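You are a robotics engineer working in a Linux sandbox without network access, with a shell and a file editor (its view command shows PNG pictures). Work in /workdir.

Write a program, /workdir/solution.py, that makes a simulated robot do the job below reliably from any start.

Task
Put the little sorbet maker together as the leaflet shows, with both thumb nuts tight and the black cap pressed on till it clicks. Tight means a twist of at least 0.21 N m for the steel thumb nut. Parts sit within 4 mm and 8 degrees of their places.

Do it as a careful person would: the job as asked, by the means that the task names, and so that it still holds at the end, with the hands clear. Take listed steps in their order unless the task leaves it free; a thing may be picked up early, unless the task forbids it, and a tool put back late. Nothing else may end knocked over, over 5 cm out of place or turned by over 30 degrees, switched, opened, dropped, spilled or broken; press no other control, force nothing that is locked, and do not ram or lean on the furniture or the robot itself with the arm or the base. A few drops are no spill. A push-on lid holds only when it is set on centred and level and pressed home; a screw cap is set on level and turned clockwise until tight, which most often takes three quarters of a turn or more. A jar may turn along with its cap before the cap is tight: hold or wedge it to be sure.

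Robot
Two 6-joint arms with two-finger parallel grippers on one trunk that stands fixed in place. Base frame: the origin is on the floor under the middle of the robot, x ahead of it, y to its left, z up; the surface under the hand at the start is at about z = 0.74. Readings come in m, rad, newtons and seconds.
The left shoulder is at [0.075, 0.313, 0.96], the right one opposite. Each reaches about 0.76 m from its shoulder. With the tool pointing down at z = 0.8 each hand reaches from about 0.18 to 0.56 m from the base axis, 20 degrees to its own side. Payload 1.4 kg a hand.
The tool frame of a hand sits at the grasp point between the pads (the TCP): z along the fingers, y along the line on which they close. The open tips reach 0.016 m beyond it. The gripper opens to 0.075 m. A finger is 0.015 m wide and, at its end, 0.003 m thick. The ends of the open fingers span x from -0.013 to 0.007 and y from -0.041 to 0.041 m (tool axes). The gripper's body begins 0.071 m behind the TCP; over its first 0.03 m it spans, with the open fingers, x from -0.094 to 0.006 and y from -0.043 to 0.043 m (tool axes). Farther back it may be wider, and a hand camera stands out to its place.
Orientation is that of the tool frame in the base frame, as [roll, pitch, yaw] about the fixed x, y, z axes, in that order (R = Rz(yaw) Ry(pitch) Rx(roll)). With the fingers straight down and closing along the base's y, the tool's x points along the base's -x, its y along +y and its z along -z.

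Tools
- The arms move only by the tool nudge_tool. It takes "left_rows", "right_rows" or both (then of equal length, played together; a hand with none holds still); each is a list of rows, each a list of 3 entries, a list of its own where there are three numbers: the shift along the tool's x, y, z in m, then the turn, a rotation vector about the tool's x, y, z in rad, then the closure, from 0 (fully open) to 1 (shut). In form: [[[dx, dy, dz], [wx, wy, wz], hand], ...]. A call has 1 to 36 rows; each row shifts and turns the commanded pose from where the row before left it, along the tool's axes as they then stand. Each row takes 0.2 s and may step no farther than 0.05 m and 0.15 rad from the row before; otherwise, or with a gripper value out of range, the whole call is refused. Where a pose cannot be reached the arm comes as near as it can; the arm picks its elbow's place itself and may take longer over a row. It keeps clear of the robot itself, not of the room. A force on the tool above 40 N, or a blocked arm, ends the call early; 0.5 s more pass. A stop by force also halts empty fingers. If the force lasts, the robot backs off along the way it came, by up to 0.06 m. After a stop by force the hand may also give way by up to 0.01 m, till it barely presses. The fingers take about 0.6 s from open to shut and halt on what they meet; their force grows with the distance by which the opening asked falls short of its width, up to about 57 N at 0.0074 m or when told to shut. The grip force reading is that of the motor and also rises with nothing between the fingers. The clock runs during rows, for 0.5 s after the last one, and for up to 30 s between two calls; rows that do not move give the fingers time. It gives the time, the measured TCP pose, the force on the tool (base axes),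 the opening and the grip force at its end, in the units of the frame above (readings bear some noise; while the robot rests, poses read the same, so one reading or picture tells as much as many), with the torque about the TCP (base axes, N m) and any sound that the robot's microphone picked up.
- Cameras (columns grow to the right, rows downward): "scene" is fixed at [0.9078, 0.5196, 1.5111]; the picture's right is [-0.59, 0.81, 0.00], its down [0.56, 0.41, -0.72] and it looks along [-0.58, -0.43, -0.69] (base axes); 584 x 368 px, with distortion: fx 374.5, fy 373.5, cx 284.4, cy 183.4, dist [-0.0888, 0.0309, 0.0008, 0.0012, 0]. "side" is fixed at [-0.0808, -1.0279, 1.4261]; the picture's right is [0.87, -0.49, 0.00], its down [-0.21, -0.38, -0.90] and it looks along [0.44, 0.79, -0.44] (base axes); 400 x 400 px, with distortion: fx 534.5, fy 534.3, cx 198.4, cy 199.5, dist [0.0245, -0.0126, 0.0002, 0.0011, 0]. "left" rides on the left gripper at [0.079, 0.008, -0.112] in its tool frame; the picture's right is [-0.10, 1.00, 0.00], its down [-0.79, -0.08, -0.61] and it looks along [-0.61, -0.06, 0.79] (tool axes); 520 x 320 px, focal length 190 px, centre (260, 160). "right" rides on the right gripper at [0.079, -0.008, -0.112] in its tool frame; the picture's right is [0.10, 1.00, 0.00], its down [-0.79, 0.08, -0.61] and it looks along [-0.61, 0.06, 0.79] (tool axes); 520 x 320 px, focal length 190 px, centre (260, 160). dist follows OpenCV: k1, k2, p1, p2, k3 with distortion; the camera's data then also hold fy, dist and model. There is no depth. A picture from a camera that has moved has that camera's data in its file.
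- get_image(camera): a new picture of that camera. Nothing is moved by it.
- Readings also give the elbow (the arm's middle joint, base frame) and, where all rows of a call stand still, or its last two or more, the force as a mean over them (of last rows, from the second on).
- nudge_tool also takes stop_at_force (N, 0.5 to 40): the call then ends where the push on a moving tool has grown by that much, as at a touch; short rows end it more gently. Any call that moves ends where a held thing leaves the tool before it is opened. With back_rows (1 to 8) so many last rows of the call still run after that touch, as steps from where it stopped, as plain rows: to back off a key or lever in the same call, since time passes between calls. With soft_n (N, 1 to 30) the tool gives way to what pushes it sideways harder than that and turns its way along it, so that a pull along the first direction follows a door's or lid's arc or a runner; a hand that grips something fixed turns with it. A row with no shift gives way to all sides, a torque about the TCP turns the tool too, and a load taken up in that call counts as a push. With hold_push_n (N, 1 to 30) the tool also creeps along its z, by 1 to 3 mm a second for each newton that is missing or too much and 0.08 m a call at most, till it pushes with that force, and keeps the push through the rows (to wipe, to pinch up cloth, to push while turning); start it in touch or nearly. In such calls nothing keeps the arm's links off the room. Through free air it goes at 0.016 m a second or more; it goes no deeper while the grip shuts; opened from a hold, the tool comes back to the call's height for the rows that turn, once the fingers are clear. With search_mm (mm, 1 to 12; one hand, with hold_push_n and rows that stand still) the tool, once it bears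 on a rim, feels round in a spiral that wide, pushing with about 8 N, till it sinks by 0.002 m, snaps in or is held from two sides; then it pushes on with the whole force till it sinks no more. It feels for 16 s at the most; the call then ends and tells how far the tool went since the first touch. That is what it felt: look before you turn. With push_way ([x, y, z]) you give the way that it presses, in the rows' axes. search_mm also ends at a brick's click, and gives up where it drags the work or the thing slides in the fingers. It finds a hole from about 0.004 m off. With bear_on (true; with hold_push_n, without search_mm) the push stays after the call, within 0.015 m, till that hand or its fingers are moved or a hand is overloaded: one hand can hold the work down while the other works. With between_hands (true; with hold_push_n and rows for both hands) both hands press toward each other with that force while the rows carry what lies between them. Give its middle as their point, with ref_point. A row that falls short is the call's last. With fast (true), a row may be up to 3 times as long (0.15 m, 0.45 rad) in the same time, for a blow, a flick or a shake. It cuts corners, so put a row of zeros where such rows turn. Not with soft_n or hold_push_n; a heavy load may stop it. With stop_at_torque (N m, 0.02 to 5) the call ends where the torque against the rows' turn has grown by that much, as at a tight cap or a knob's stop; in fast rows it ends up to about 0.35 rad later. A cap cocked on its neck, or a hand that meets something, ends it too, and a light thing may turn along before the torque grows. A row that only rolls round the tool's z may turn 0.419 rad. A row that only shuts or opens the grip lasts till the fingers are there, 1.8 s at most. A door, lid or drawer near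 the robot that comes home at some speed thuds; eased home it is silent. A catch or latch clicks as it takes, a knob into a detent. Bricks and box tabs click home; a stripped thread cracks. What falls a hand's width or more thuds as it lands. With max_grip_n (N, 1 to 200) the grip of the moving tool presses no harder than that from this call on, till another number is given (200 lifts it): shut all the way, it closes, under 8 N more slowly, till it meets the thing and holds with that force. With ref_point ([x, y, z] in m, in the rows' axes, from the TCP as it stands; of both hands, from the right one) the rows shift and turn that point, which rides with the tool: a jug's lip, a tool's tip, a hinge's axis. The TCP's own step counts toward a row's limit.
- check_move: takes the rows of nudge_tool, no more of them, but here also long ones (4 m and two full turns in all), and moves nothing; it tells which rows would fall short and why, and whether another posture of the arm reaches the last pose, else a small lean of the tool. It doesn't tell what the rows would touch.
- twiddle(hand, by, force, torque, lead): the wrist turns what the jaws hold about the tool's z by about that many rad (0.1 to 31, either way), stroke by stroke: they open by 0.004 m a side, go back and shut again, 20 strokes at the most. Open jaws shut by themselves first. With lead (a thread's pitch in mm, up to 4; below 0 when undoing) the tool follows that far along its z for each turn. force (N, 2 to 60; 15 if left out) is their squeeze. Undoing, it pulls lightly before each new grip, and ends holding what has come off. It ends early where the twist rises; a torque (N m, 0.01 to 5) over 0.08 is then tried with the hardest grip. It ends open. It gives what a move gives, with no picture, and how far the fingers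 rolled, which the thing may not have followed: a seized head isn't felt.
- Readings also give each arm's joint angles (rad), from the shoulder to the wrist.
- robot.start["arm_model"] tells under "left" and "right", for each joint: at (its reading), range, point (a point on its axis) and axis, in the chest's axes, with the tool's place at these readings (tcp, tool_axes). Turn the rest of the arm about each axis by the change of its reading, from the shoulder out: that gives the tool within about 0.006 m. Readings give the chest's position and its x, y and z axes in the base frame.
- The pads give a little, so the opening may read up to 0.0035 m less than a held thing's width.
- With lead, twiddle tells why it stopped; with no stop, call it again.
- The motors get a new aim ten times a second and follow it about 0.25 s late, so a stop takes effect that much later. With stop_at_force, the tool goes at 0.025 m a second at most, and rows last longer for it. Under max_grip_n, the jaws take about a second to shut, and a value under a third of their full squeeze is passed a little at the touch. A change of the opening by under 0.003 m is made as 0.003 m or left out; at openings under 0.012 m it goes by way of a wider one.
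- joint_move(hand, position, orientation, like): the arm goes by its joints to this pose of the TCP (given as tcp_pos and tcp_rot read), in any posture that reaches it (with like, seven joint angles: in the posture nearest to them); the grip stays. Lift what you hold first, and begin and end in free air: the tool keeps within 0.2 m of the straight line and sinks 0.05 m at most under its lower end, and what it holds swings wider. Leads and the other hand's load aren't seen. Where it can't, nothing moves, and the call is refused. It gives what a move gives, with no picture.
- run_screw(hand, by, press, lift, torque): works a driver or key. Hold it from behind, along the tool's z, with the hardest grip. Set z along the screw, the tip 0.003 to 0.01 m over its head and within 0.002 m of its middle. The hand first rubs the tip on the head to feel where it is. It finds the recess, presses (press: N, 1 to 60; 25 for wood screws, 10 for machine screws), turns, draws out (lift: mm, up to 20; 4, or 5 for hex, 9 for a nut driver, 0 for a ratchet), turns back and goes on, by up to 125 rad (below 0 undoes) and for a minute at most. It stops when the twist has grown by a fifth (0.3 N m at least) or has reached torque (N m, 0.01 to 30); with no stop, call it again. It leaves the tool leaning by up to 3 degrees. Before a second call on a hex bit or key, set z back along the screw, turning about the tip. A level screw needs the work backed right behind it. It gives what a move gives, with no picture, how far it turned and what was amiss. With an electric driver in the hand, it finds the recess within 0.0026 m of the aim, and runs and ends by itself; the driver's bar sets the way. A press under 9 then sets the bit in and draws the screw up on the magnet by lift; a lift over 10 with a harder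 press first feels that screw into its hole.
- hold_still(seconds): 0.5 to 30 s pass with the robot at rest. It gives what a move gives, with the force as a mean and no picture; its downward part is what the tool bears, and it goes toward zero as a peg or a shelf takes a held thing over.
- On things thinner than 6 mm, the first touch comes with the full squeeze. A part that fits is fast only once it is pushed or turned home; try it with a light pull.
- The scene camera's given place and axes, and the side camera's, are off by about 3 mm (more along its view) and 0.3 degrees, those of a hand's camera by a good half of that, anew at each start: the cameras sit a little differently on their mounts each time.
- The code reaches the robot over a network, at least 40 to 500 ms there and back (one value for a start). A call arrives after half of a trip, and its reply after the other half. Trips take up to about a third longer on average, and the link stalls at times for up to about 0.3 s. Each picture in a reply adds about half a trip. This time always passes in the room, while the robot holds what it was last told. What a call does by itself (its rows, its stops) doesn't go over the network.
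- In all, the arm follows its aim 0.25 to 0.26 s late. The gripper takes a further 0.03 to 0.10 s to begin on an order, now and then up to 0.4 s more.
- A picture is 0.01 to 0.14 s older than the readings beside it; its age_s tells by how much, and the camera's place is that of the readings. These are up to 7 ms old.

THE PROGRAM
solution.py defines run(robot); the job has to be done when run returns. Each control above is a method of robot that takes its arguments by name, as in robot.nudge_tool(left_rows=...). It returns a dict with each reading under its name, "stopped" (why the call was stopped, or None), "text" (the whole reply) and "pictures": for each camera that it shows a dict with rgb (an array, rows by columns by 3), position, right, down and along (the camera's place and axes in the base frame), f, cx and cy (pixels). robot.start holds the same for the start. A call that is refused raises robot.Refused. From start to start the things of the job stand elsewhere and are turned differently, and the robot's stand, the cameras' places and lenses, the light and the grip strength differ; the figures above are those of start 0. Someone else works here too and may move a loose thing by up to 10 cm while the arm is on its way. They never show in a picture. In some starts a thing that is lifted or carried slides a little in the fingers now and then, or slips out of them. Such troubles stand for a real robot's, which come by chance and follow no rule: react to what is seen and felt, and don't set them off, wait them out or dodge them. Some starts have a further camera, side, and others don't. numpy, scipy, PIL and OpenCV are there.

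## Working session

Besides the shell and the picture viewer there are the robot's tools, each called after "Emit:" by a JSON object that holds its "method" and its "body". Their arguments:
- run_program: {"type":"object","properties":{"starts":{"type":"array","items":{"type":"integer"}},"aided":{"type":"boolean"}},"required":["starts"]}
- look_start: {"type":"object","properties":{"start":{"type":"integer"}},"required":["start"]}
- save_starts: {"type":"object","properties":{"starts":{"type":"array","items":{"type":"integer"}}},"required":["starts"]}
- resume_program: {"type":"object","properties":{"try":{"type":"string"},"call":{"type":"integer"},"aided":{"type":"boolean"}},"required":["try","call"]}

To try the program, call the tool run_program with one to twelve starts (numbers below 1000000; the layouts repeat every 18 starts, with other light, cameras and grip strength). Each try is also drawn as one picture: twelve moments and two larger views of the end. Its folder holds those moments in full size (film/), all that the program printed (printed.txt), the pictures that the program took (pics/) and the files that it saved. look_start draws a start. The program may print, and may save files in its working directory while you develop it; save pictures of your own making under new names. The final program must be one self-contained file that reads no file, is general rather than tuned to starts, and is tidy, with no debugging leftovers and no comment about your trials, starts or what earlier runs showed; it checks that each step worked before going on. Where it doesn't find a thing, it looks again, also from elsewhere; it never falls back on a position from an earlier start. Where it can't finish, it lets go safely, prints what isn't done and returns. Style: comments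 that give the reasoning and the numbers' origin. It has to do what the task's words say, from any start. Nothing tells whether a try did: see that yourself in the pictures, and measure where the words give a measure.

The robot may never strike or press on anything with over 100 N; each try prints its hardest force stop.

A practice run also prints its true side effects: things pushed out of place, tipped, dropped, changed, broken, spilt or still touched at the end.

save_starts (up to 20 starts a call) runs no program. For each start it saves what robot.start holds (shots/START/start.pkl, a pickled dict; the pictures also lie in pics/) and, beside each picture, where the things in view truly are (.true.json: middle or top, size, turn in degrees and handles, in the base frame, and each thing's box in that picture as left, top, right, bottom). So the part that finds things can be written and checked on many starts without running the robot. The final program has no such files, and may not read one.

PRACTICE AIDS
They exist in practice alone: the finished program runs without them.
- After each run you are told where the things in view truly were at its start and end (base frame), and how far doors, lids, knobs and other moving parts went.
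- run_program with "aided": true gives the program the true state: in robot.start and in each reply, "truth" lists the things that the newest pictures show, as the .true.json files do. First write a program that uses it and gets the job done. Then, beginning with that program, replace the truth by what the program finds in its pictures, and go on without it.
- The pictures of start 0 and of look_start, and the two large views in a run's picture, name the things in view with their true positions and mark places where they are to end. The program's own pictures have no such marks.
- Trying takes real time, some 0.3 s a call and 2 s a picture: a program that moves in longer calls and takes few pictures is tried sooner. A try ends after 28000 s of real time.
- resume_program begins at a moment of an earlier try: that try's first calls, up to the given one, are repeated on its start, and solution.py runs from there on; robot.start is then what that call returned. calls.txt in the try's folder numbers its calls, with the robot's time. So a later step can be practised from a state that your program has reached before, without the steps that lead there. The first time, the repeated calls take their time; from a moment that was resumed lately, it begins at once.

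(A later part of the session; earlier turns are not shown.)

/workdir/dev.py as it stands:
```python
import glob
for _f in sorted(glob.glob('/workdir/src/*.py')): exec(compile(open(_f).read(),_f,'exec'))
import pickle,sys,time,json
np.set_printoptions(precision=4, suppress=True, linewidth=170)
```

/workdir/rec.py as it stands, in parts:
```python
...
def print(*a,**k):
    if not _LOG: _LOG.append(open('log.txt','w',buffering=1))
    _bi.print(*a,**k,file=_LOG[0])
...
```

```bash
cd /workdir && cat devlib.py sub.py; cat tmp/r2.py tmp/m1.py tmp/g1.py
```

```text
from dev import *
import types,os
def arms_of(st):
    rb=types.SimpleNamespace(start=st); return {h:Arm(rb,h) for h in('left','right')}
def load9(path):
    st,log=pickle.load(open(path,'rb')); A=arms_of(st); V=[]
    for l in log:
        a=A[l['h']]
        if 'cmd' in l:
            a.read(l['r']); a.play=np.sign(l['cmd'][0]-np.array(l['r'][l['h']+'_joint angles'])[[0,1,3,4,5,6]])*([-1,1,1,1,1,-1] if l['h']=='left' else [1,1,1,1,-1,1])
        else: a.play=l['play']; a.opening=l['opening']
        v=View(a,l['pic']); v.tag=l.get('tag',''); v.l=l; V.append(v)
    return st,A,V
def calibrated(path,redo=False):
    st,A,V=load9(path); c=path.replace('log.pkl','cal.pkl')
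    if redo or not os.path.exists(c):
        t=time.time();n=calibrate(list(A.values()),V,[find_features(v) for v in V]); print(path,time.time()-t,n)
        pickle.dump(([a.errors for a in A.values()],[v.rest for v in V]),open(c,'wb'))
    e,r=pickle.load(open(c,'rb'))
    for a,x in zip(A.values(),e): a.errors=x
    for v,x in zip(V,r): v.rest=x; v.place(x)
    return st,A,V
def truth(st):
    tr={}
    for t in st['truth']: tr.setdefault(t['name'],[]).append(t)
    return tr
def overlay(view,bodies,scale=4,box=None,others=(),draw=True,pad=10,size=None):
    im=view.rgb[...,::-1]; P=[visible_edges(view,b,[o for o in (*bodies,*others) if o is not b])[1] for b in bodies]
    if box is None:
        a=np.vstack(P) if sum(map(len,P)) else np.array([[0,0],[519,319]]); lo=np.maximum(a.min(0)-pad,0).astype(int); hi=np.minimum(a.max(0)+pad,[520,320]).astype(int)
    else: lo,hi=np.array(box[:2]),np.array(box[2:])
    if size: scale=size/max(hi-lo)
    im=cv2.resize(im[lo[1]:hi[1],lo[0]:hi[0]],None,fx=scale,fy=scale,interpolation=cv2.INTER_CUBIC)
    if draw:
        for p,c in zip(P,[(255,0,255),(255,255,0),(0,255,255),(0,0,255)]*5):
            for u in (p-lo+0.5)*scale-0.5: cv2.circle(im,tuple(np.round(u*4).astype(int)),3,c,-1,cv2.LINE_AA,2)
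    return cv2.rotate(im,cv2.ROTATE_180)
def montage(ims,cols,path='tmp/a.png'):
    H=max(i.shape[0] for i in ims);W=max(i.shape[1] for i in ims)
    ims=[cv2.copyMakeBorder(i,0,H-i.shape[0],0,W-i.shape[1],0) for i in ims]
    while len(ims)%cols: ims.append(np.zeros_like(ims[0]))
    cv2.imwrite(path,np.vstack([np.hstack(ims[i:i+cols]) for i in range(0,len(ims),cols)]))
def crop(view,c,r,size=400):
    u,d=view.project(np.array(c)); k=r/d*view.f
    M=np.array([[-2*k/size,0,u[0]+k],[0,-2*k/size,u[1]+k]])
    return cv2.warpAffine(view.rgb[...,::-1],M,(size,size),flags=cv2.INTER_CUBIC|cv2.WARP_INVERSE_MAP)
def dimfit(views,maker,params,pose,free=None,reaches=(4,3,2,2,1.5,1.5,1,1,0.8,0.8,0.8),spread=None,others=(),sig=3.0,verbose=True):
    """fit pose + dimensions; maker(**params)->Shape"""
    params=dict(params); free=list(params) if free is None else free; p0=dict(params); n=len(free)
    spread=np.r_[[0.01]*3,[0.01,0.01,0.1]] if spread is None else np.array(spread)
    stiff=np.r_[spread,[sig]*n,np.tile(VIEW_SPREAD,len(views))]**-2.0
    rests=np.zeros((len(views),6)); pose0=pose
    for reach in reaches:
        S=maker(**params); H=np.diag(stiff); g=stiff*np.r_[difference(pose,pose0),[params[k]-p0[k] for k in free],rests.ravel()]
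        Sd=[]
        for k in free:
            for d in (1e-3,-1e-3):
                s=maker(**{**params,k:params[k]+d})
                if len(s.points)==len(S.points): break
            Sd.append((s,d))
        fo=to=0
        for k,v in enumerate(views):
            v.place(v.rest+rests[k]); b=Body(S,pose)
            pts,px,nr,w=visible_edges(v,b,others)
            if len(pts)==0: continue
            eye=apply(inv(pose),v.camera[:3,3]); allp=S.edges_from(eye)[0]
            from scipy.spatial import cKDTree
            idx=cKDTree(apply(pose,allp)).query(pts)[1]
            off,s=edge_offsets(v,px,nr,reach); fo+=w@(s*np.exp(-.5*(off/.7)**2)); to+=w.sum()
            w=w*s/(1+(off/reach)**2)**2/(0.5*reach)**2
            bp=(nr[:,None]@v.by_point(pts))[:,0]
            J=np.zeros((len(pts),len(stiff))); J[:,:3]=bp; J[:,3:6]=np.cross(pts-pose[:3,3],bp)
            for j,(sd,d) in enumerate(Sd):
                q=sd.edges_from(eye)[0]
                if len(q)==len(allp): J[:,6+j]=(((q-allp)[idx]/d@pose[:3,:3].T)*bp).sum(1)
            J[:,6+n+6*k:6+n+6*k+6]=np.c_[-bp,-np.cross(pts-v.camera[:3,3],bp)]
            H+=J.T*w@J; g-=J.T@(w*off)
        C=np.linalg.inv(H); st=-C@g; pose=moved(pose,st[:6])
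        for j,k in enumerate(free): params[k]+=st[6+j]
        rests+=st[6+n:].reshape(-1,6)
    for k,v in enumerate(views): v.place(v.rest+rests[k])
    sd=np.sqrt(np.diag(C))
    if verbose: print('pos',pose[:3,3],'yaw %.1f tilt %.1f score %.2f'%(heading(pose)/DEG,tilt(pose)/DEG,fo/to),' '.join('%s=%.2f(%.2f)'%(k,params[k],sd[6+j]) for j,k in enumerate(free)))
    return Body(maker(**params),pose),params
def ortho(V,z,x0,x1,y0,y1,step=0.001,n=None):
    X,Y=np.meshgrid(np.arange(x1,x0,-step),np.arange(y1,y0,-step),indexing='ij'); P=np.dstack([X,Y,0*X+z]); S=[]
    for v in V:
        px,d=v.project(P); ok=(sample(v.clear,px)>.99)&(d>0.05)&(d<0.55)
        if ok.mean()>0.05: S.append(np.where(ok[...,None],sample(v.rgb,px).astype(np.float32),np.nan))
    import warnings; warnings.simplefilter('ignore')
    return np.nan_to_num(np.nanmedian(S,0)).astype(np.uint8)[...,::-1].copy()
def layout(s):
    out={}
    for f in glob.glob(f'/workdir/shots/{s}/pics/*.true.json'):
        j=json.load(open(f)); j=j if isinstance(j,list) else j.get('things',j)
        for t in j:
            l=out.setdefault(t['name'],[])
            if not any(np.allclose(t['centre'],u['centre']) for u in l): l.append(t)
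    return out
NAMES={'little sorbet pail':PAIL,'little cream can':CAN,'little dasher':DASHER,'can lid':LID,'iron bridge':BRIDGE,'little crank':CRANK,'steel thumb nut':NUT,'shaft cap':CAP}
def middle(S): return (S.points.min(0)+S.points.max(0))/2 if S is not CAP else np.array([0,0,.01])
def sub(path,*pairs):
    s=open(path).read()
    for a,b in pairs:
        assert s.count(a)==1,(path,s.count(a),a); s=s.replace(a,b)
    open(path,'w').write(s)
def survey_of(run,stage='cal'):
    """Scene + calibrated survey views of a recorded run"""
    st,log=pickle.load(open(f'/workdir/runs/{run}/log.pkl','rb')); meta=pickle.load(open(f'/workdir/runs/{run}/views.pkl','rb'))
    S=Scene(types.SimpleNamespace(start=st)); A={a.side:a for a in S.arms}; V=[]; tr={}
    pics=[(r,log[i-1][2]) for i,(n,k,r) in enumerate(log) if n=='get_image']
    for (side,play,op),(r,before) in zip(meta,pics):
        a=A[side]; a.read(before); a.play,a.opening=play,op; V.append(View(a,r['pictures'][side]))
        for t in r.get('truth',[]):
            l=tr.setdefault(t['name'],[])
            if not any(np.allclose(t['centre'],u['centre'],atol=.003) for u in l): l.append(t)
    c=f'/workdir/runs/{run}/{stage}.pkl'
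    if stage=='cal' and not os.path.exists(c):
        S.tracks=calibrate(S.arms,V[:24]); save_stage(run,stage,S,V)
    e,r,S.tracks,things=pickle.load(open(c,'rb'))
    for a in S.arms: a.skew=np.mean([v.skew for v in V if v.arm is a],0)
    for v in V: v.q=v.arm.angles(v.reading)
    for a,x in zip(S.arms,e): a.errors=x.copy(); a.q=a.goal=PARK*MIRROR[a.side]; a.aim=forward(a.side,a.q)
    for v,x in zip(V,r): v.rest=x; v.place(x)
    S.things=[]; S.hazards=[]
    for n,P,sc in things: b=Body(SHAPES[n],P); b.score=sc; S.things.append(b)
    return S,V,tr
SHAPES={s.name:s for s in [BENCH,*NAMES.values()]}
def save_stage(run,stage,S,V):
    pickle.dump(([a.errors for a in S.arms],[v.rest for v in V],S.tracks,[(b.shape.name,b.pose,b.score) for b in S.things if b.shape.name!='unseen']),open(f'/workdir/runs/{run}/{stage}.pkl','wb'))
RUNS={int(p.split('start')[1]):os.path.basename(p) for p in glob.glob('/workdir/runs/01[123]_start*')}
RUNS=dict(sorted(RUNS.items()))
def tname(S): return [k for k in NAMES if NAMES[k] is S][0]
def miss(b,tr):
    d=[apply(b.pose,middle(b.shape))-t['centre'] for t in tr.get(tname(b.shape),[])]
    return min(d,key=norm) if d else np.ones(3)
def pmap(f,xs):
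    import multiprocessing as mp
    cv2.setNumThreads(1)
    with mp.Pool(2) as p: return p.map(f,list(xs),1)
def _dev_unpickle(path,robot=None):
    SH={s.name:s for s in (BENCH,PAIL,CAN,DASHER,LID,BRIDGE,NUT,CRANK,CAP,UNSEEN.shape)}
    class U(pickle.Unpickler):
        def persistent_load(s,p): return robot if p[0]=='robot' else SH[p[1]] if p[0]=='shape' else globals()[p[1]]
    return U(open(path,'rb')).load()
def revive(v):
    v.clear=np.uint8(v.clear>0)*np.uint8(255)
    smooth = cv2.GaussianBlur(v.rgb.astype(np.float32), (0, 0), 0.6)
    v.colour = cv2.cvtColor(smooth, cv2.COLOR_RGB2YCrCb) * np.float32([1, 1.5, 1.5])
    r, g, b = np.moveaxis(smooth, 2, 0)
    v.tints = np.uint8(255*np.clip(np.dstack([14 * (g - r) / (r + g + 20) - 0.7, 8 * (r - 2.2 * g) / (r + g + b + 20) - 0.25, 2.5 - smooth.max(2) / 35]), 0, 1))
    v.field = cv2.GaussianBlur(edge_field(v.colour, v.faint) * (v.clear>0)[..., None], (0, 0), 0.8)
def shots_of(run):
    S=_dev_unpickle(f'/workdir/runs/{run}/shots.pkl')
    for s in S:
        for v in s[0]: revive(v)
    return S
def state_of(run,tag,st=None):
    return _dev_unpickle(f'/workdir/runs/{run}/state_{tag}.pkl')
def views_of(J,log,lo,hi):
    """rebuild the Views of calls lo..hi (1-based) with the calibration of the checkpoint J"""
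    A={a.side:a for a in J.arms}; V=[]; before=None
    for i,(n,k,r) in enumerate(log[:hi],1):
        if n!='get_image': before=r if isinstance(r,dict) else before
        elif i>=lo and k['camera'] in A:
            for a in A.values(): a.read({**before,'text':'','stopped':None})
            a=A[k['camera']]; a.play=np.zeros(6); v=View(a,r['pictures'][a.side]); v.blockers=[arm_as_body(J.other(a))]; v.call=i; v.truth=r.get('truth'); V.append(v)
    return V
def sub(path,*pairs):
    s=open(path).read()
    for a,b in pairs:
        assert s.count(a)==1,(path,s.count(a),a); s=s.replace(a,b)
    open(path,'w').write(s)
def between(path,a,b,new):
    s=open(path).read(); assert s.count(a)==1,(path,s.count(a),a); i=s.index(a); j=s.index(b,i+1) if b else len(s)
    open(path,'w').write(s[:i]+new+s[j:])
import sys; sys.path.insert(0,'/workdir')
from devlib import *
S=shots_of(sys.argv[1]); ims=[]
if len(sys.argv)==2:
    for k,(V,B,O) in enumerate(S): print(k,B[0].shape.name,len(V),'%.2f'%B[0].score,end=' | ')
for k in map(int,sys.argv[2:]):
    V,B,O=S[k]
    for v in V:
        c=apply(B[0].pose,B[0].shape.middle); r=max(.03,norm(B[0].shape.high-B[0].shape.low)*.55); u,d=v.project(c); r=r/d*v.f
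        lo=np.clip(u-r,0,[500,300]).astype(int); hi=np.clip(u+r,20,[520,320]).astype(int)
        for d in (False,True): ims.append(overlay(v,B,box=[*lo,*hi],others=O,size=400,draw=d))
if ims: montage(ims,4)
import sys; sys.path.insert(0,'/workdir')
from devlib import *
import resource, cProfile, pstats
class Replay:
    Refused=ValueError
    def __init__(s,run):
        if not os.path.exists(f'tmp/{run}.small'):
            st,log=pickle.load(open(f'runs/{run}/log.pkl','rb')); pickle.dump((st,log[:60]),open(f'tmp/{run}.small','wb')); sys.exit()
        s.start,log=pickle.load(open(f'tmp/{run}.small','rb')); s.pics=[(log[i-1][2],r) for i,(n,k,r) in enumerate(log) if n=='get_image']
    def get_image(s,camera):
        before,r=s.pics.pop(0); [a.read(before) for a in S.arms if a.side==camera]; return r
S=Scene(Replay(sys.argv[1]))
def travel(arm,q): arm.play=np.sign(q-arm.goal); arm.goal=arm.q=q
S.travel=travel
for a in S.arms: a.resync=lambda: None
import dev
for name in ('calibrate','find','level'):
    def wrapit(f,name):
        def g(*a):
            t=time.process_time(); r=f(*a); print(name,getattr(a[1],'name',''),'%.1f'%(time.process_time()-t),rss()); return r
        return g
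    dev.__dict__[name]=wrapit(dev.__dict__[name],name)
print(rss())
cProfile.run('S.survey()','tmp/prof'); pstats.Stats('tmp/prof').sort_stats('tottime').print_stats(14)
import os; os.environ['OMP_NUM_THREADS']=os.environ['OPENBLAS_NUM_THREADS']='1'
import sys; sys.path.insert(0,'/workdir')
from devlib import *
def desc(T): return 'p%d' % (np.arccos(-T[2,2])/DEG*np.sign(-T[2,0]))
def one(s):
    S,V,tr=survey_of(RUNS[s],'lev'); B={}
    for b in S.things: B.setdefault(b.shape,[]).append(b)
    P=B[PAIL][0].pose; o=[]; t0=time.time()
    for step in STEPS:
        b=B[step.shape].pop(0); goals=P@step.seats
        pl=lambda b: plan_move(S.arms,S.room,b,goals,step.rise,step.shape is NUT)
        m=pl(b); pre=''
        if not m.arm:
            for i,g in enumerate(itertools.islice(free_spots(b.shape,S.things[0],S.but(b)),8)):
                m1=plan_move(S.arms,S.room,b,g,0.03)
                if m1.arm:
                    old=b.pose; b.pose=m1.goal; m=pl(b)
                    if m.arm: pre='[%d %s %.1f %s/%s %s] '%(i,m1.arm.side[0],m1.cost,desc(old@m1.hand),desc(m1.goal@m1.hand),m1.goal[:2,3].round(2)); break
                    b.pose=old
        if m.arm: o.append('%s %s%s w%d+%d %.1f %s/%s%s'%(b.shape.name[:2],pre,m.arm.side[0],m.width*1e3,round((m.opening-m.width)*1e3),m.cost,desc(b.pose@m.hand),desc(m.goal@m.hand),' s%d'%round(m.stroke/DEG) if m.stroke else '')); b.pose=m.goal
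        else: o.append('%s -----------'%b.shape.name[:2]); b.pose=goals[0]
    return '%2d '%s+' | '.join(o)+' %.0fs'%(time.time()-t0)
print('\n'.join(pmap(one,[int(x) for x in sys.argv[1:]] or RUNS)))
```

```bash
cd /workdir && cut -c1-200 runs/018_start10/log.txt | tail -n +211 | grep -v "^   turn [1-9][0-9]* [2468]0 \|^   turn [0-9]* 1[0246]0" | head -190
```

```text
  locate nut 0.12 [112.5, -114.4, 11.5, 222.7, 45.0, -696.9] 0.5996303848236783
  locate nut 0.16 [-0.1, -0.7, -0.8, 13.5, -0.7, 4.8] 0.6818274037827005
nut right 4.1 t 834.5
  sighted nut [0.1, 0.1, 0.2, 0.0, -0.2, -6.1] 0.7 43
  sighted nut [0.0, 0.1, 0.3, 0.0, -0.2, 8.5] 0.77 99
   arrive [0.4, -0.1, 0.8, -5.5, -3.4, -0.1] [1.9, -0.2, -4.1, 6.4, -6.3, 2.1] [5.0, -6.0, 0.1, 7.1, -1.7, 6.5]
  at pick [-1.2, -0.2, 0.7, 0.5, 4.8, -1.4]
  closed [-1.5, 0.4, 0.0, 5.7, 5.3, -0.5] 0.0281 49.7
Trouble: the fingers closed to 28 mm on the nut t 850.2
      T 324 nut [0.238, -0.052, 0.749] -118.0 0 [0.74, 0.758]
  locate nut 0.12 [-0.5, 1.1, 0.3, 5.9, 21.0, 22.2] 0.6137689093911401
nut right 3.9 t 898.9
  sighted nut [-0.3, -0.9, 0.3, 0.1, -0.3, -25.2] 0.71 44
  sighted nut [0.1, 0.7, -0.1, -0.0, -0.0, -6.9] 0.78 101
   arrive [0.2, -1.2, 0.6, -5.4, -0.2, -2.4] [-1.2, -0.7, -1.1, 6.1, -3.6, 1.2] [4.8, -0.8, -1.5, 5.7, -3.2, 8.6]
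  at pick [-0.3, 0.3, 2.1, -2.7, -1.4, -2.4]
  closed [-0.3, 0.2, 2.2, -2.7, -1.4, -2.4] 0.0281 50.0
Trouble: the fingers closed to 28 mm on the nut t 916.0
  locate nut 0.12 [-0.1, -0.0, -0.1, 3.2, -13.7, 18.0] 0.7587654125081948
nut right 3.9 t 964.3
  sighted nut [0.5, -0.6, 0.1, 0.1, -0.2, -7.5] 0.68 40
  sighted nut [-0.2, 0.8, -0.3, 0.1, -0.1, 3.2] 0.77 96
   arrive [0.0, -1.2, -0.7, 2.0, 4.8, -1.7] [-4.9, 0.5, 3.6, -2.5, 4.9, -3.3] [6.8, 4.0, -4.9, 4.0, -1.4, 5.4]
  at pick [1.0, -0.4, 0.4, -3.9, 1.1, -6.3]
  closed [0.9, -0.9, 0.1, -6.4, 2.0, -6.3] 0.0279 50.2
  lifted [1.3, 0.0, -0.9, -2.9, -1.3, -5.5] 0.0279 [-0.5, 0.6, -2.9]
      T 363 nut [0.24, -0.053, 0.784] -117.0 0 [0.775, 0.793]
  grip [0.7, -1.4, -0.6, -3.3, 4.2, 2.9] 0.8 38
  observer options 60 [-1.1   0.22  0.65 -0.16  0.28  1.63] [-56.4, 280.7, 76.5] 1.5
      T 367 nut [0.392, -0.236, 0.964] -67.0 4 [0.954, 0.974]
  grip [-0.0, -0.3, 0.3, 25.5, -1.8, 4.4] 0.71 37
  measured nut [0.0, 0.2, -0.0, 5.7, -0.4, 4.3] 0.75 71 [-96.8, 1.4, 216.4, 13.1, -30.9, 8.9]
  measured pail [0.2, -1.0, -0.2, -3.9, 1.1, 1.1] 0.68 738 [0.0, 0.0, 0.0, 0.0, -0.0, 0.0]
    change [0.1, -0.1, 0.7] side [0.3, -0.4, -0.2, 0.5, 0.0, -0.4] pail [409.1, -149.5, 739.2] 7.9
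   arrive [2.0, 1.5, -2.0, -0.7, 3.3, 1.3] [2.5, 12.4, -8.5, -0.5, 0.3, 1.2] [8.9, -0.7, -0.6, -1.4, -4.3, 6.8]
      T 370 nut [0.395, -0.236, 0.947] -67.0 2 [0.938, 0.957]
  grip [0.0, 0.2, -0.0, 11.1, -0.5, 0.5] 0.77 37
  measured nut [0.0, 0.2, -0.3, 3.5, -2.5, 0.6] 0.81 67 [-95.9, -1.3, 199.4, 4.2, -14.1, 2.4]
  measured pail [0.8, 0.2, -0.2, -0.2, -2.5, -0.4] 0.65 702 [0.0, 0.0, 0.0, -0.0, 0.0, -0.0]
    change [-0.0, -0.0, -0.0] side [0.6, -0.4, -1.1, -2.6, 0.5, 0.1] pail [409.9, -149.3, 739.0] 6.9
    trim [[1.4, 1.9]] [2.4]
    trim [[-1.6, 0.2]] [2.8]
    trim [[0.0, 0.0]] [2.9]
  peck pail 197.0 [0.0, 0.0, 0.0] [[0.3, 0.1, -5.4]] [-3.3, -0.9, 1.0] None
  nut entered True
== checkpoint nuton5 call 374 t 1008.0 real 2008
   >> 1009.2 stopped in row 3 (right hand): the force on the tool changed by as much as was asked; the commanded pose now lies on the row's line, as far along as the tool got ["stopped in row 3 (right
  astray
  screw start 7.6 stroke 180.0 limit 0.07 grip 25 axis [-0.0, -0.1, -1.0]
      T 376 pail [0.407, -0.141, 0.838] -98.0 0 [0.74, 0.937]
      T 376 can [0.406, -0.143, 0.821] -109.0 0 [0.754, 0.889]
      T 376 lid [0.408, -0.142, 0.895] -29.0 0 [0.882, 0.909]
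      T 376 bridge [0.406, -0.142, 0.917] -98.0 0 [0.911, 0.923]
      T 376 nut [0.393, -0.238, 0.939] -67.0 0 [0.93, 0.949]
   turn 0 20 lag 13.4 [5.6, 7.6, -4.7, 5.9, -11.7, -4.2] off [-0.0, 0.2, -0.4] z 7.3 tq [40.0, 150.0, 110.0] open 0.0281 25.6
   turn 0 40 lag 7.4 [7.4, 7.7, -5.4, 6.7, -13.3, 0.9] off [-0.3, -0.0, -0.7] z 7.1 tq [-50.0, 120.0, 90.0] open 0.0281 25.9
   turn 0 60 lag 11.0 [7.7, 13.3, -13.2, 11.1, -12.9, -2.5] off [0.4, 0.2, -0.9] z 6.9 tq [30.0, 70.0, 120.0] open 0.0281 25.4
   turn 0 80 lag 8.3 [7.8, 10.6, -11.2, 9.1, -11.6, 0.3] off [0.3, 0.5, -1.0] z 6.8 tq [50.0, 60.0, 100.0] open 0.0281 25.6
   turn 0 180 lag 1.8 [9.9, 10.7, -10.4, 7.9, -11.3, 3.7] off [0.6, 0.0, -1.2] z 6.6 tq [-120.0, -40.0, 100.0] open 0.0281 25.8
      T 387 nut [0.393, -0.238, 0.939] 114.0 0 [0.93, 0.948]
   turn 1 180 lag 0.4 [10.0, 15.6, -18.5, 17.3, -19.0, 5.2] off [0.5, -1.4, -1.0] z 8.0 tq [-130.0, -60.0, 40.0] open 0.0281 22.5
      T 401 nut [0.393, -0.238, 0.938] -65.0 0 [0.929, 0.947]
   turn 2 180 lag 3.0 [8.5, 12.1, -12.8, 11.0, -18.0, 1.1] off [0.4, -1.6, -1.3] z 7.7 tq [-110.0, 0.0, 50.0] open 0.0281 22.7
      T 415 dasher [0.407, -0.142, 0.856] 82.0 0 [0.758, 0.954]
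      T 415 nut [0.393, -0.238, 0.938] 117.0 0 [0.929, 0.947]
   turn 3 180 lag -4.7 [10.4, 12.8, -13.1, 14.0, -25.5, 10.5] off [0.1, -2.5, -1.8] z 7.4 tq [-50.0, 20.0, 120.0] open 0.0276 21.1
      T 429 can [0.406, -0.143, 0.821] -108.0 0 [0.754, 0.889]
      T 429 bridge [0.406, -0.142, 0.917] -97.0 0 [0.911, 0.923]
      T 429 nut [0.394, -0.238, 0.937] -58.0 0 [0.928, 0.946]
   turn 4 180 lag -8.3 [7.4, 16.1, -22.0, 24.3, -31.5, 11.0] off [0.1, -4.6, -0.9] z 8.9 tq [-130.0, 80.0, 70.0] open 0.0245 22.5
      T 443 pail [0.407, -0.142, 0.838] -97.0 0 [0.74, 0.937]
      T 443 can [0.407, -0.143, 0.821] -108.0 0 [0.754, 0.889]
      T 443 nut [0.394, -0.239, 0.936] 140.0 0 [0.927, 0.945]
   turn 5 180 lag -6.2 [6.7, 19.5, -23.4, 22.4, -24.1, 8.4] off [0.8, -3.4, -1.3] z 8.8 tq [-90.0, 160.0, 90.0] open 0.0248 24.4
      T 457 dasher [0.407, -0.142, 0.856] 83.0 0 [0.758, 0.954]
      T 457 lid [0.408, -0.143, 0.895] -29.0 0 [0.882, 0.909]
      T 457 nut [0.394, -0.239, 0.936] -40.0 0 [0.927, 0.945]
   turn 6 180 lag -9.2 [10.1, 20.5, -26.6, 25.1, -31.3, 14.7] off [1.1, -3.7, -1.1] z 8.9 tq [-20.0, 190.0, 120.0] open 0.0244 24.0
      T 471 nut [0.394, -0.239, 0.935] 141.0 0 [0.926, 0.944]
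   turn 7 180 lag -15.0 [7.5, 20.9, -26.2, 26.3, -31.9, 17.9] off [0.9, -4.6, -1.4] z 8.8 tq [-40.0, 170.0, 80.0] open 0.0244 24.4
      T 485 nut [0.395, -0.239, 0.935] -40.0 0 [0.926, 0.944]
   turn 8 180 lag -14.7 [7.4, 25.9, -32.7, 31.3, -32.9, 17.6] off [1.4, -4.9, -1.3] z 8.9 tq [-100.0, -140.0, 140.0] open 0.0244 23.1
      T 499 can [0.407, -0.144, 0.821] -108.0 0 [0.754, 0.889]
      T 499 bridge [0.406, -0.143, 0.917] -97.0 0 [0.911, 0.923]
      T 499 nut [0.395, -0.239, 0.934] 140.0 0 [0.925, 0.943]
   turn 9 180 lag -12.6 [5.5, 28.4, -35.4, 32.3, -34.8, 13.6] off [1.7, -5.8, -1.5] z 8.7 tq [-20.0, -110.0, 110.0] open 0.0244 24.0
      T 513 dasher [0.408, -0.143, 0.856] 83.0 0 [0.758, 0.954]
      T 513 lid [0.408, -0.143, 0.895] -28.0 0 [0.882, 0.909]
      T 513 bridge [0.407, -0.143, 0.917] -96.0 0 [0.911, 0.923]
      T 513 nut [0.396, -0.24, 0.933] -39.0 0 [0.924, 0.942]
   turn 10 180 lag -14.4 [6.4, 31.4, -40.6, 37.0, -37.2, 16.3] off [2.0, -5.9, -1.3] z 8.7 tq [-80.0, 200.0, 80.0] open 0.0244 23.8
      T 527 can [0.407, -0.144, 0.821] -107.0 0 [0.754, 0.889]
      T 527 nut [0.396, -0.24, 0.933] 140.0 0 [0.924, 0.942]
   turn 11 180 lag -10.5 [8.7, 33.3, -42.5, 35.8, -39.6, 14.7] off [2.6, -5.6, -1.4] z 8.6 tq [-40.0, -70.0, 90.0] open 0.0244 23.4
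      T 541 pail [0.407, -0.143, 0.838] -96.0 0 [0.74, 0.937]
      T 541 dasher [0.408, -0.143, 0.856] 84.0 0 [0.758, 0.954]
      T 541 nut [0.396, -0.24, 0.932] -39.0 0 [0.923, 0.941]
   >> 1337.2 stopped in row 3 (right hand): the held thing left the tool; the commanded pose is now the measured one ['stopped in row 3 (right hand): the held thing left the tool; the commanded pose i
      T 550 pail [0.407, -0.143, 0.838] -97.0 0 [0.74, 0.937]
      T 550 can [0.407, -0.145, 0.821] -107.0 0 [0.754, 0.889]
      T 550 dasher [0.408, -0.144, 0.856] 83.0 0 [0.758, 0.954]
      T 550 lid [0.408, -0.144, 0.895] -28.0 0 [0.882, 0.909]
      T 550 bridge [0.407, -0.144, 0.917] -96.0 0 [0.911, 0.923]
      T 550 nut [0.396, -0.241, 0.932] -78.0 0 [0.923, 0.941]
  seat [23.7, 0.4, 6.3, 21.9, -36.7, -1257.7] [5.7, -0.3, 1.5]
  measured nut [-0.5, 0.2, -0.8, -0.7, 0.5, 3.1] 0.32 94 [-96.4, -15.5, 185.5, -27.0, -27.9, -1260.8]
  measured pail [0.5, 1.0, -0.7, 1.2, 1.6, 6.1] 0.45 854 [0.0, 0.0, 0.0, 0.0, 0.0, 0.0]
    change [6.2, 0.5, 4.9] side [7.8, 3.2, 3.3, -3.0, -0.1, -10.9] pail [416.6, -147.8, 743.2] 6.6
  released at [15.6, -0.5, 1.5, 19.1, -37.3, -1260.7]
== checkpoint 5nut call 556 t 1342.0 real 2752
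crank right 1.2 t 1354.9
  sighted crank [-1.6, 0.4, -0.0, 1.1, -0.6, 3.1] 0.5 3
  sighted crank [1.6, 0.1, -1.0, -2.5, 4.3, -8.3] 0.73 218
   arrive [-1.2, -1.2, -0.2, -2.0, 2.1, -0.9] [0.8, -3.7, 6.5, 1.7, 0.2, 2.4] [1.6, 0.2, -0.6, 3.1, -2.6, 1.0]
   arrive [-0.5, -0.7, -0.4, -4.3, 6.6, 3.3] [-1.1, 0.1, -1.0, 4.9, 4.6, -4.4] [1.2, 2.1, -3.9, 2.3, -2.7, -0.2]
  at pick [-0.3, 0.6, 0.8, 2.9, -3.5, -2.3]
  closed [-0.7, 0.3, 0.0, 2.9, -3.4, -0.3] 0.0211 49.8
  lifted [-0.4, 0.2, -4.4, -5.9, 0.4, 1.3] 0.0211 [2.0, 2.7, -4.2]
      T 569 crank [0.4, 0.06, 0.811] 93.0 1 [0.778, 0.845]
  grip [0.1, 0.2, 0.9, -0.0, -14.8, 6.4] 0.66 184
  observer options 60 [-1.32  0.14  0.38  0.24  0.36  0.75] [-187.4, 169.3, 55.8] 1.2
      T 573 crank [0.379, -0.136, 1.007] 172.0 1 [0.974, 1.041]
  grip [0.0, 0.1, 0.1, 8.5, 0.9, 7.0] 0.64 185
  measured crank [0.2, 0.2, 0.1, 9.9, -2.5, 12.5] 0.58 354 [1.9, -2.5, 235.7, -4.3, -13.8, 1584.1]
  measured pail [-3.3, -0.0, -0.6, 0.2, 4.9, 1.7] 0.7 373 [0.0, 0.0, 0.0, -0.0, 0.0, -0.0]
  measured dasher [-0.5, -0.8, -0.5, 3.5, -2.7, 0.2] 0.4 102 [-1.7, -3.2, 18.9, -4.3, -4.5, -11.6]
    change [-3.3, -2.6, -3.8] side [3.8, -0.2, 0.5, 4.2, -4.0, -2.5] pail [410.0, -150.4, 738.7] 10.1
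   arrive [1.3, 0.3, 0.9, -5.9, -0.8, -2.4] [3.4, 5.1, -9.2, 4.0, -8.1, 1.8] [1.7, 2.8, -5.1, -2.2, -3.2, 0.1]
      T 576 crank [0.379, -0.14, 0.991] 171.0 2 [0.958, 1.025]
  grip [-0.5, -0.4, -0.1, -16.0, 5.9, -10.8] 0.61 185
  measured crank [-0.1, -0.4, -0.0, -11.1, 3.2, -8.6] 0.65 343 [-3.5, -3.9, 219.9, 29.2, 20.5, 1541.5]
  measured pail [0.4, 0.2, 0.4, -2.5, -2.1, 5.8] 0.76 377 [0.0, 0.0, 0.0, -0.0, 0.0, 0.0]
  measured dasher [0.2, 0.1, -0.8, -0.1, 0.1, 0.3] 0.49 85 [-1.9, -3.1, 17.7, -1.9, -6.5, -17.0]
    change [-0.7, -0.7, -0.1] side [0.7, -0.6, 0.0, 3.6, -2.4, -2.3] pail [409.6, -150.9, 739.0] 10.1
    trim [[1.2, -0.5]] [6.1]
    trim [[1.5, 0.6]] [6.5]
    trim [[0.2, -0.2]] [5.4]
  peck dasher 196.0 [0.0, 0.0, 0.0] [[3.4, 1.7, 0.9]] [-1.4, -0.9, 1.9] None
    trim [[4.6, 2.1]] [6.2]
    trim [[-0.7, -0.6]] [2.5]
    trim [[1.5, -0.3]] [4.0]
    trim [[0.4, -0.9]] [3.2]
    trim [[0.1, 0.6]] [3.4]
    trim [[-0.2, 0.7]] [2.1]
    trim [[-0.6, 0.2]] [1.2]
  peck dasher 196.0 [-0.6, 0.6, 0.0] [[-1.4, 1.6, 0.0]] [-3.1, 0.2, 2.3] None
   arrive [0.9, -0.3, -1.7, -3.6, 3.1, 0.3] [-0.5, 6.9, -0.9, -0.5, -1.8, -2.6] [0.7, 1.2, -2.3, -0.9, 0.9, -0.5]
      T 590 dasher [0.407, -0.144, 0.856] 84.0 0 [0.758, 0.954]
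      T 590 crank [0.379, -0.142, 0.988] 173.0 0 [0.955, 1.021]
  grip [0.6, 0.5, -0.0, 6.9, -7.6, -10.9] 0.62 184
  measured crank [0.1, -0.1, 0.1, -4.5, -2.5, -1.2] 0.66 344 [-3.3, -4.2, 216.4, -4.4, 4.4, 1552.5]
  measured pail [0.1, 0.2, -0.1, -0.3, -1.3, 6.6] 0.75 368 [0.0, 0.0, 0.0, -0.0, 0.0, -0.0]
  measured dasher [0.0, -0.5, 0.1, 2.4, 0.2, 0.0] 0.46 74 [-2.6, -3.1, 17.9, 0.0, -9.0, -23.6]
    change [-0.0, -0.0, -0.0] side [0.6, 0.1, 0.0, 2.4, -3.1, -1.7] pail [409.7, -150.7, 738.9] 9.6
    trim [[1.1, 2.0]] [2.5]
    trim [[0.5, 0.2]] [1.6]
  peck dasher 196.0 [0.1, -1.2, 0.0] [[6.3, 2.2, 0.8]] [-3.7, -0.1, -0.7] None
    trim [[6.7, 1.6]] [6.1]
    trim [[0.7, -0.3]] [1.8]
    trim [[1.8, -1.1]] [2.0]
    trim [[0.4, -0.2]] [1.2]
  peck dasher 196.0 [0.9, 1.1, 0.0] [[5.5, 4.2, 1.0]] [-2.8, -1.1, 1.6] None
   arrive [-0.4, 0.9, -0.8, -4.4, -0.1, 4.9] [5.0, 1.9, -0.2, 0.8, -3.6, -2.6] [0.8, -0.8, -2.1, -0.5, 1.9, 0.3]
      T 600 dasher [0.407, -0.144, 0.856] 85.0 0 [0.758, 0.954]
      T 600 crank [0.377, -0.143, 0.989] 174.0 0 [0.956, 1.022]
  grip [-0.1, -0.0, 0.1, 6.9, 3.0, 4.1] 0.61 185
  measured crank [-0.1, -0.2, 0.0, -7.3, 0.4, 0.7] 0.66 347 [-3.4, -2.6, 217.6, 7.3, 3.7, 1578.7]
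  measured pail [-0.2, 0.1, 0.3, 1.9, 0.0, 0.5] 0.78 368 [0.0, 0.0, 0.0, 0.0, 0.0, -0.0]
  measured dasher [0.3, -0.3, -0.1, 1.6, 0.9, 0.5] 0.47 79 [-2.9, -3.7, 17.6, 0.9, -8.6, -23.5]
    change [-0.0, -0.0, -0.0] side [-0.2, -0.0, -0.5, 0.0, -2.7, -0.3] pail [409.5, -150.5, 739.2] 8.0
    trim [[0.5, 1.7]] [4.0]
    trim [[0.4, 1.3]] [3.8]
    trim [[-0.9, -0.3]] [2.4]
    trim [[-0.3, -0.2]] [3.3]
  peck dasher 196.0 [-1.6, -0.3, 0.0] [[-1.8, 0.1, -6.8]] [-2.7, 0.2, -1.4] None
   arrive [5.9, 0.6, 5.7, 6.6, -30.6, 0.6] [-2.9, -2.4, -9.4, -17.2, 0.8, -4.4] [-0.7, -1.4, -2.0, -1.9, 2.0, 1.1]
      T 607 dasher [0.406, -0.143, 0.856] 85.0 0 [0.758, 0.954]
      T 607 lid [0.407, -0.144, 0.895] -28.0 0 [0.882, 0.909]
      T 607 crank [0.384, -0.143, 0.986] 173.0 2 [0.951, 1.021]
  grip [0.1, 0.4, 0.1, 11.2, -3.5, -5.8] 0.6 184
  measured crank [-0.1, 0.0, 0.1, 3.4, -0.0, 6.2] 0.64 344 [-1.7, -10.8, 215.4, -43.7, 4.7, 1570.7]
  measured pail [-0.1, -0.2, -0.4, 0.4, -0.1, 1.3] 0.76 361 [0.0, 0.0, 0.0, -0.0, 0.0, -0.0]
  measured dasher [-0.0, -0.1, -0.8, 0.9, -0.3, 0.6] 0.41 78 [-2.8, -3.7, 17.1, 0.8, -9.1, -24.2]
    change [-0.0, -0.0, -0.0] side [-0.1, -0.3, -0.4, 0.8, -3.4, -0.9] pail [409.5, -150.7, 738.8] 7.6
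    trim [[7.1, 1.9]] [13.3]
    trim [[4.5, 4.7]] [13.5]
    trim [[4.9, 3.3]] [13.9]
    trim [[3.7, 3.4]] [13.6]
    trim [[3.2, 2.2]] [13.4]
    trim [[2.3, 2.0]] [13.5]
```

```bash
cd /workdir && cat runs/018_start10/printed.txt | head -20; tail -5 runs/018_start10/calls.txt; grep -n "turn 12\|turn 11" runs/018_start10/log.txt | cut -c1-200; tail -32 runs/018_start10/log.txt | cut -c1-180; cat dev.py; python3 - <<'E'
import pickle
st,log=pickle.load(open('runs/018_start10/log.pkl','rb'))
r=[x for x in log if x[0]=='get_image'][-1][2]
print(r.keys()); 
for t in r['truth']:
    if 'nut' in t['name'] or 'cap' in t['name']: print(t)
r=[x for x in log if x[0]=='nudge_tool'][-1][2]; print(r.keys())
print({l.split(':')[0] for x in log if isinstance(x[2],dict) for l in x[2].get('text','').split('\n')})
E
```

```text
933 2172.0 s nudge_tool
934 2172.3 s get_image
935 2177.6 s nudge_tool
936 2177.8 s get_image
937 2193.9 s nudge_tool
388:   turn 11 20 lag 0.3 [3.4, 43.9, -55.2, 27.6, -8.3, 11.0] off [6.0, 3.2, -0.6] z 9.5 tq [90.0, 80.0, 90.0] open 0.0244 23.0
389:   turn 11 40 lag -0.8 [7.3, 47.4, -63.0, 29.6, -10.7, 8.8] off [7.4, 2.5, -0.8] z 9.3 tq [90.0, 160.0, 110.0] open 0.0244 23.0
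390:   turn 11 60 lag -2.9 [4.7, 50.6, -68.8, 32.7, -13.7, 8.5] off [8.1, 0.9, -0.8] z 9.3 tq [80.0, 20.0, 50.0] open 0.0244 23.4
391:   turn 11 80 lag 4.0 [8.1, 46.3, -64.3, 26.7, -22.6, 5.4] off [8.8, -0.0, -1.1] z 9.0 tq [60.0, 20.0, 70.0] open 0.0244 23.6
392:   turn 11 100 lag 0.9 [7.8, 36.4, -51.3, 16.2, -33.9, 8.5] off [8.6, -2.5, -1.1] z 9.0 tq [-200.0, 120.0, 70.0] open 0.0244 23.3
393:   turn 11 120 lag 1.6 [9.2, 37.0, -51.2, 21.3, -38.5, 9.0] off [7.5, -3.3, -1.3] z 8.8 tq [70.0, -110.0, 110.0] open 0.0244 23.1
394:   turn 11 140 lag -8.3 [6.6, 28.9, -40.3, 17.6, -41.5, 15.7] off [6.2, -4.9, -1.3] z 8.8 tq [-130.0, -60.0, 90.0] open 0.0244 23.9
395:   turn 11 160 lag -8.1 [7.4, 34.6, -46.4, 31.8, -42.9, 15.7] off [4.4, -5.2, -1.3] z 8.8 tq [-120.0, 200.0, 120.0] open 0.0244 23.2
396:   turn 11 180 lag -10.5 [8.7, 33.3, -42.5, 35.8, -39.6, 14.7] off [2.6, -5.6, -1.4] z 8.6 tq [-40.0, -70.0, 90.0] open 0.0244 23.4
400:   turn 12 20 lag 2.3 [5.4, 47.8, -59.8, 28.3, -8.3, 10.9] off [6.8, 4.1, -0.9] z 9.3 tq [-60.0, 160.0, 120.0] open 0.0244 24.0
401:   turn 12 40 lag 30.2 [11.6, 51.4, -67.7, 31.9, -12.5, -17.9] off [8.4, 2.9, -1.0] z 9.2 tq [-150.0, 10.0, 350.0] open 0.0246 24.2
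402:   turn 12 60 lag 26.2 [12.2, 51.2, -72.3, 17.3, -16.9, -13.0] off [12.8, 2.9, -1.2] z 9.0 tq [-110.0, 0.0, 320.0] open 0.026 26.3
404:   turn 12 80 lag 133.2 [0.0, 0.0, 0.0, 0.0, 0.0, 0.0] off [24.6, -3.1, -3.1] z 7.0 tq [-90.0, -20.0, -70.0] open 0.0016 0.2
  press 24 3.5 [5.2, 0.0, 3.4, 8.2, -26.3, -13.0] [0.2, -0.3, 23.5]
  press 27 2.1 [4.9, -0.3, 2.0, 5.0, -21.2, -13.5] [-1.8, 0.0, 24.8]
  press 30 -0.1 [4.7, -1.7, -0.2, -0.2, -16.1, -15.9] [2.7, 0.6, 28.9]
  press 33 -4.0 [4.5, -1.7, -4.0, -6.4, -8.6, -14.4] [1.2, 1.2, 28.4]
  seat [4.2, 2.5, 8.7, 27.9, -20.4, -10.8] [-2.4, 0.0, 1.2]
      T 843 dasher [0.407, -0.143, 0.856] 84.0 0 [0.758, 0.954]
      T 843 crank [0.373, -0.139, 0.954] 174.0 4 [0.918, 0.991]
      T 843 cap [0.431, -0.151, 0.903] 61.0 179 [0.893, 0.913]
  measured cap [0.3, -0.2, 0.4, 0.4, 1.4, 0.0] 0.26 59 [-0.7, -2.5, 232.5, -0.6, -30.6, -799.7]
  measured pail [0.3, -0.9, 1.3, 2.7, -4.0, 3.8] 0.28 349 [0.0, 0.0, 0.0, 0.0, -0.0, 0.0]
  measured dasher [-0.4, 0.7, -0.5, -0.4, -1.2, -0.7] 0.12 72 [2.5, -7.8, 21.1, -3.1, 4.2, -35.5]
    change [2.5, 4.7, -2.7] side [1.2, 4.6, -3.1, 0.6, -0.4, -0.5] pail [411.9, -148.0, 732.1] 0.0
Trouble: the pail is not where it was t 1906.0
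  locate pail 0.12 [-2.1, -3.2, 7.6, -0.2, -4.6, -1.9] 0.613153129858011
cap right 5.9 t 1945.2
  sighted cap [-1.9, -7.5, -0.1, 8.4, -1.4, 0.2] 0.4 15
Trouble: the cap is not where it was t 1950.5
  locate cap 0.12 [28.4, 59.5, -200.5, -461.7, 1826.6, 1744.5] 0.27524646631114974
  locate cap 0.16 [64.4, 57.9, -192.0, 1726.6, 1394.3, -2180.8] 0.29950537511119796
TRAVEL None [ 0.00039181 -0.03390572  0.06572296 -0.04227564  0.00894287  0.00484491] t: 2081.0
left_tcp_pos: [0.2163, 0.5318, 1.053]
left_tcp_rot: [-3.142, 0.403, -2.183]
left_ft_force: [0.4, 0.7, 0.5]
left_ft_torque: [0.01, 0.0, -0.04]
left_opening: 0.0441
left_grasp_force: 0.1
left_joint angles: [-0.981, -0.138, 0.0, 1.669, 1.208, 1.56, -0.021]
left_elbow: [0.0509, 0.2861, 1.221]

  locate cap 1.0 [51.3, 70.2, -193.3, 1390.0, 1300.3, -2368.6] 0.27434093904933565
  locate cap 1.0 [-76.8, -19.2, -201.2, -592.8, 1199.3, -308.3] 0.35023420635984687
FAILED the cap is nowhere to be seen
import glob
for _f in sorted(glob.glob('/workdir/src/*.py')): exec(compile(open(_f).read(),_f,'exec'))
import pickle,sys,time,json
np.set_printoptions(precision=4, suppress=True, linewidth=170)
dict_keys(['stopped', 'text', 'taken', 'truth', 'pictures', 'real'])
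{'name': 'steel thumb nut', 'centre': [0.412, 0.144, 0.757], 'size': [0.029, 0.025, 0.018], 'yaw': 93.0, 'tilt': 0, 'foot_top_z': [0.748, 0.766]}
{'name': 'steel thumb nut', 'centre': [0.396, -0.241, 0.932], 'size': [0.029, 0.025, 0.018], 'yaw': -78.0, 'tilt': 0, 'foot_top_z': [0.923, 0.941]}
{'name': 'shaft cap', 'centre': [0.431, -0.151, 0.903], 'size': [0.022, 0.022, 0.02], 'yaw': 61.0, 'tilt': 179, 'foot_top_z': [0.893, 0.913]}
dict_keys(['stopped', 'text', 't', 'left_tcp_pos', 'left_tcp_rot', 'left_ft_force', 'left_ft_torque', 'left_opening', 'left_grasp_force', 'left_joint angles', 'left_elbow', 'right_tcp_pos', 'right_tcp_rot', 'right_ft_force', 'right_ft_torque', 'right_opening', 'right_grasp_force', 'right_joint angles', 'right_elbow', "right joints allow a turn about the tool's z of", 'chest position', 'chest axes', 'truth', 'pictures', 'real'])
{'left_opening', 'right_ft_torque', "right joints allow a turn about the tool's z of", 'stopped in row 3 (right hand)', 'right_joint angles', 'right_tcp_pos', 'right_ft_force', 't', 'left_ft_torque', 'right_tcp_rot', 'right_opening', 'left_joint angles', 'right_mean force', 'left_elbow', 'right_grasp_force', 'taken', 'left_ft_force', 'left_tcp_rot', 'left_tcp_pos', 'left_grasp_force', 'right_elbow', 'left_mean force', 'chest position', "left joints allow a turn about the tool's z of", 'chest axes'}
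```

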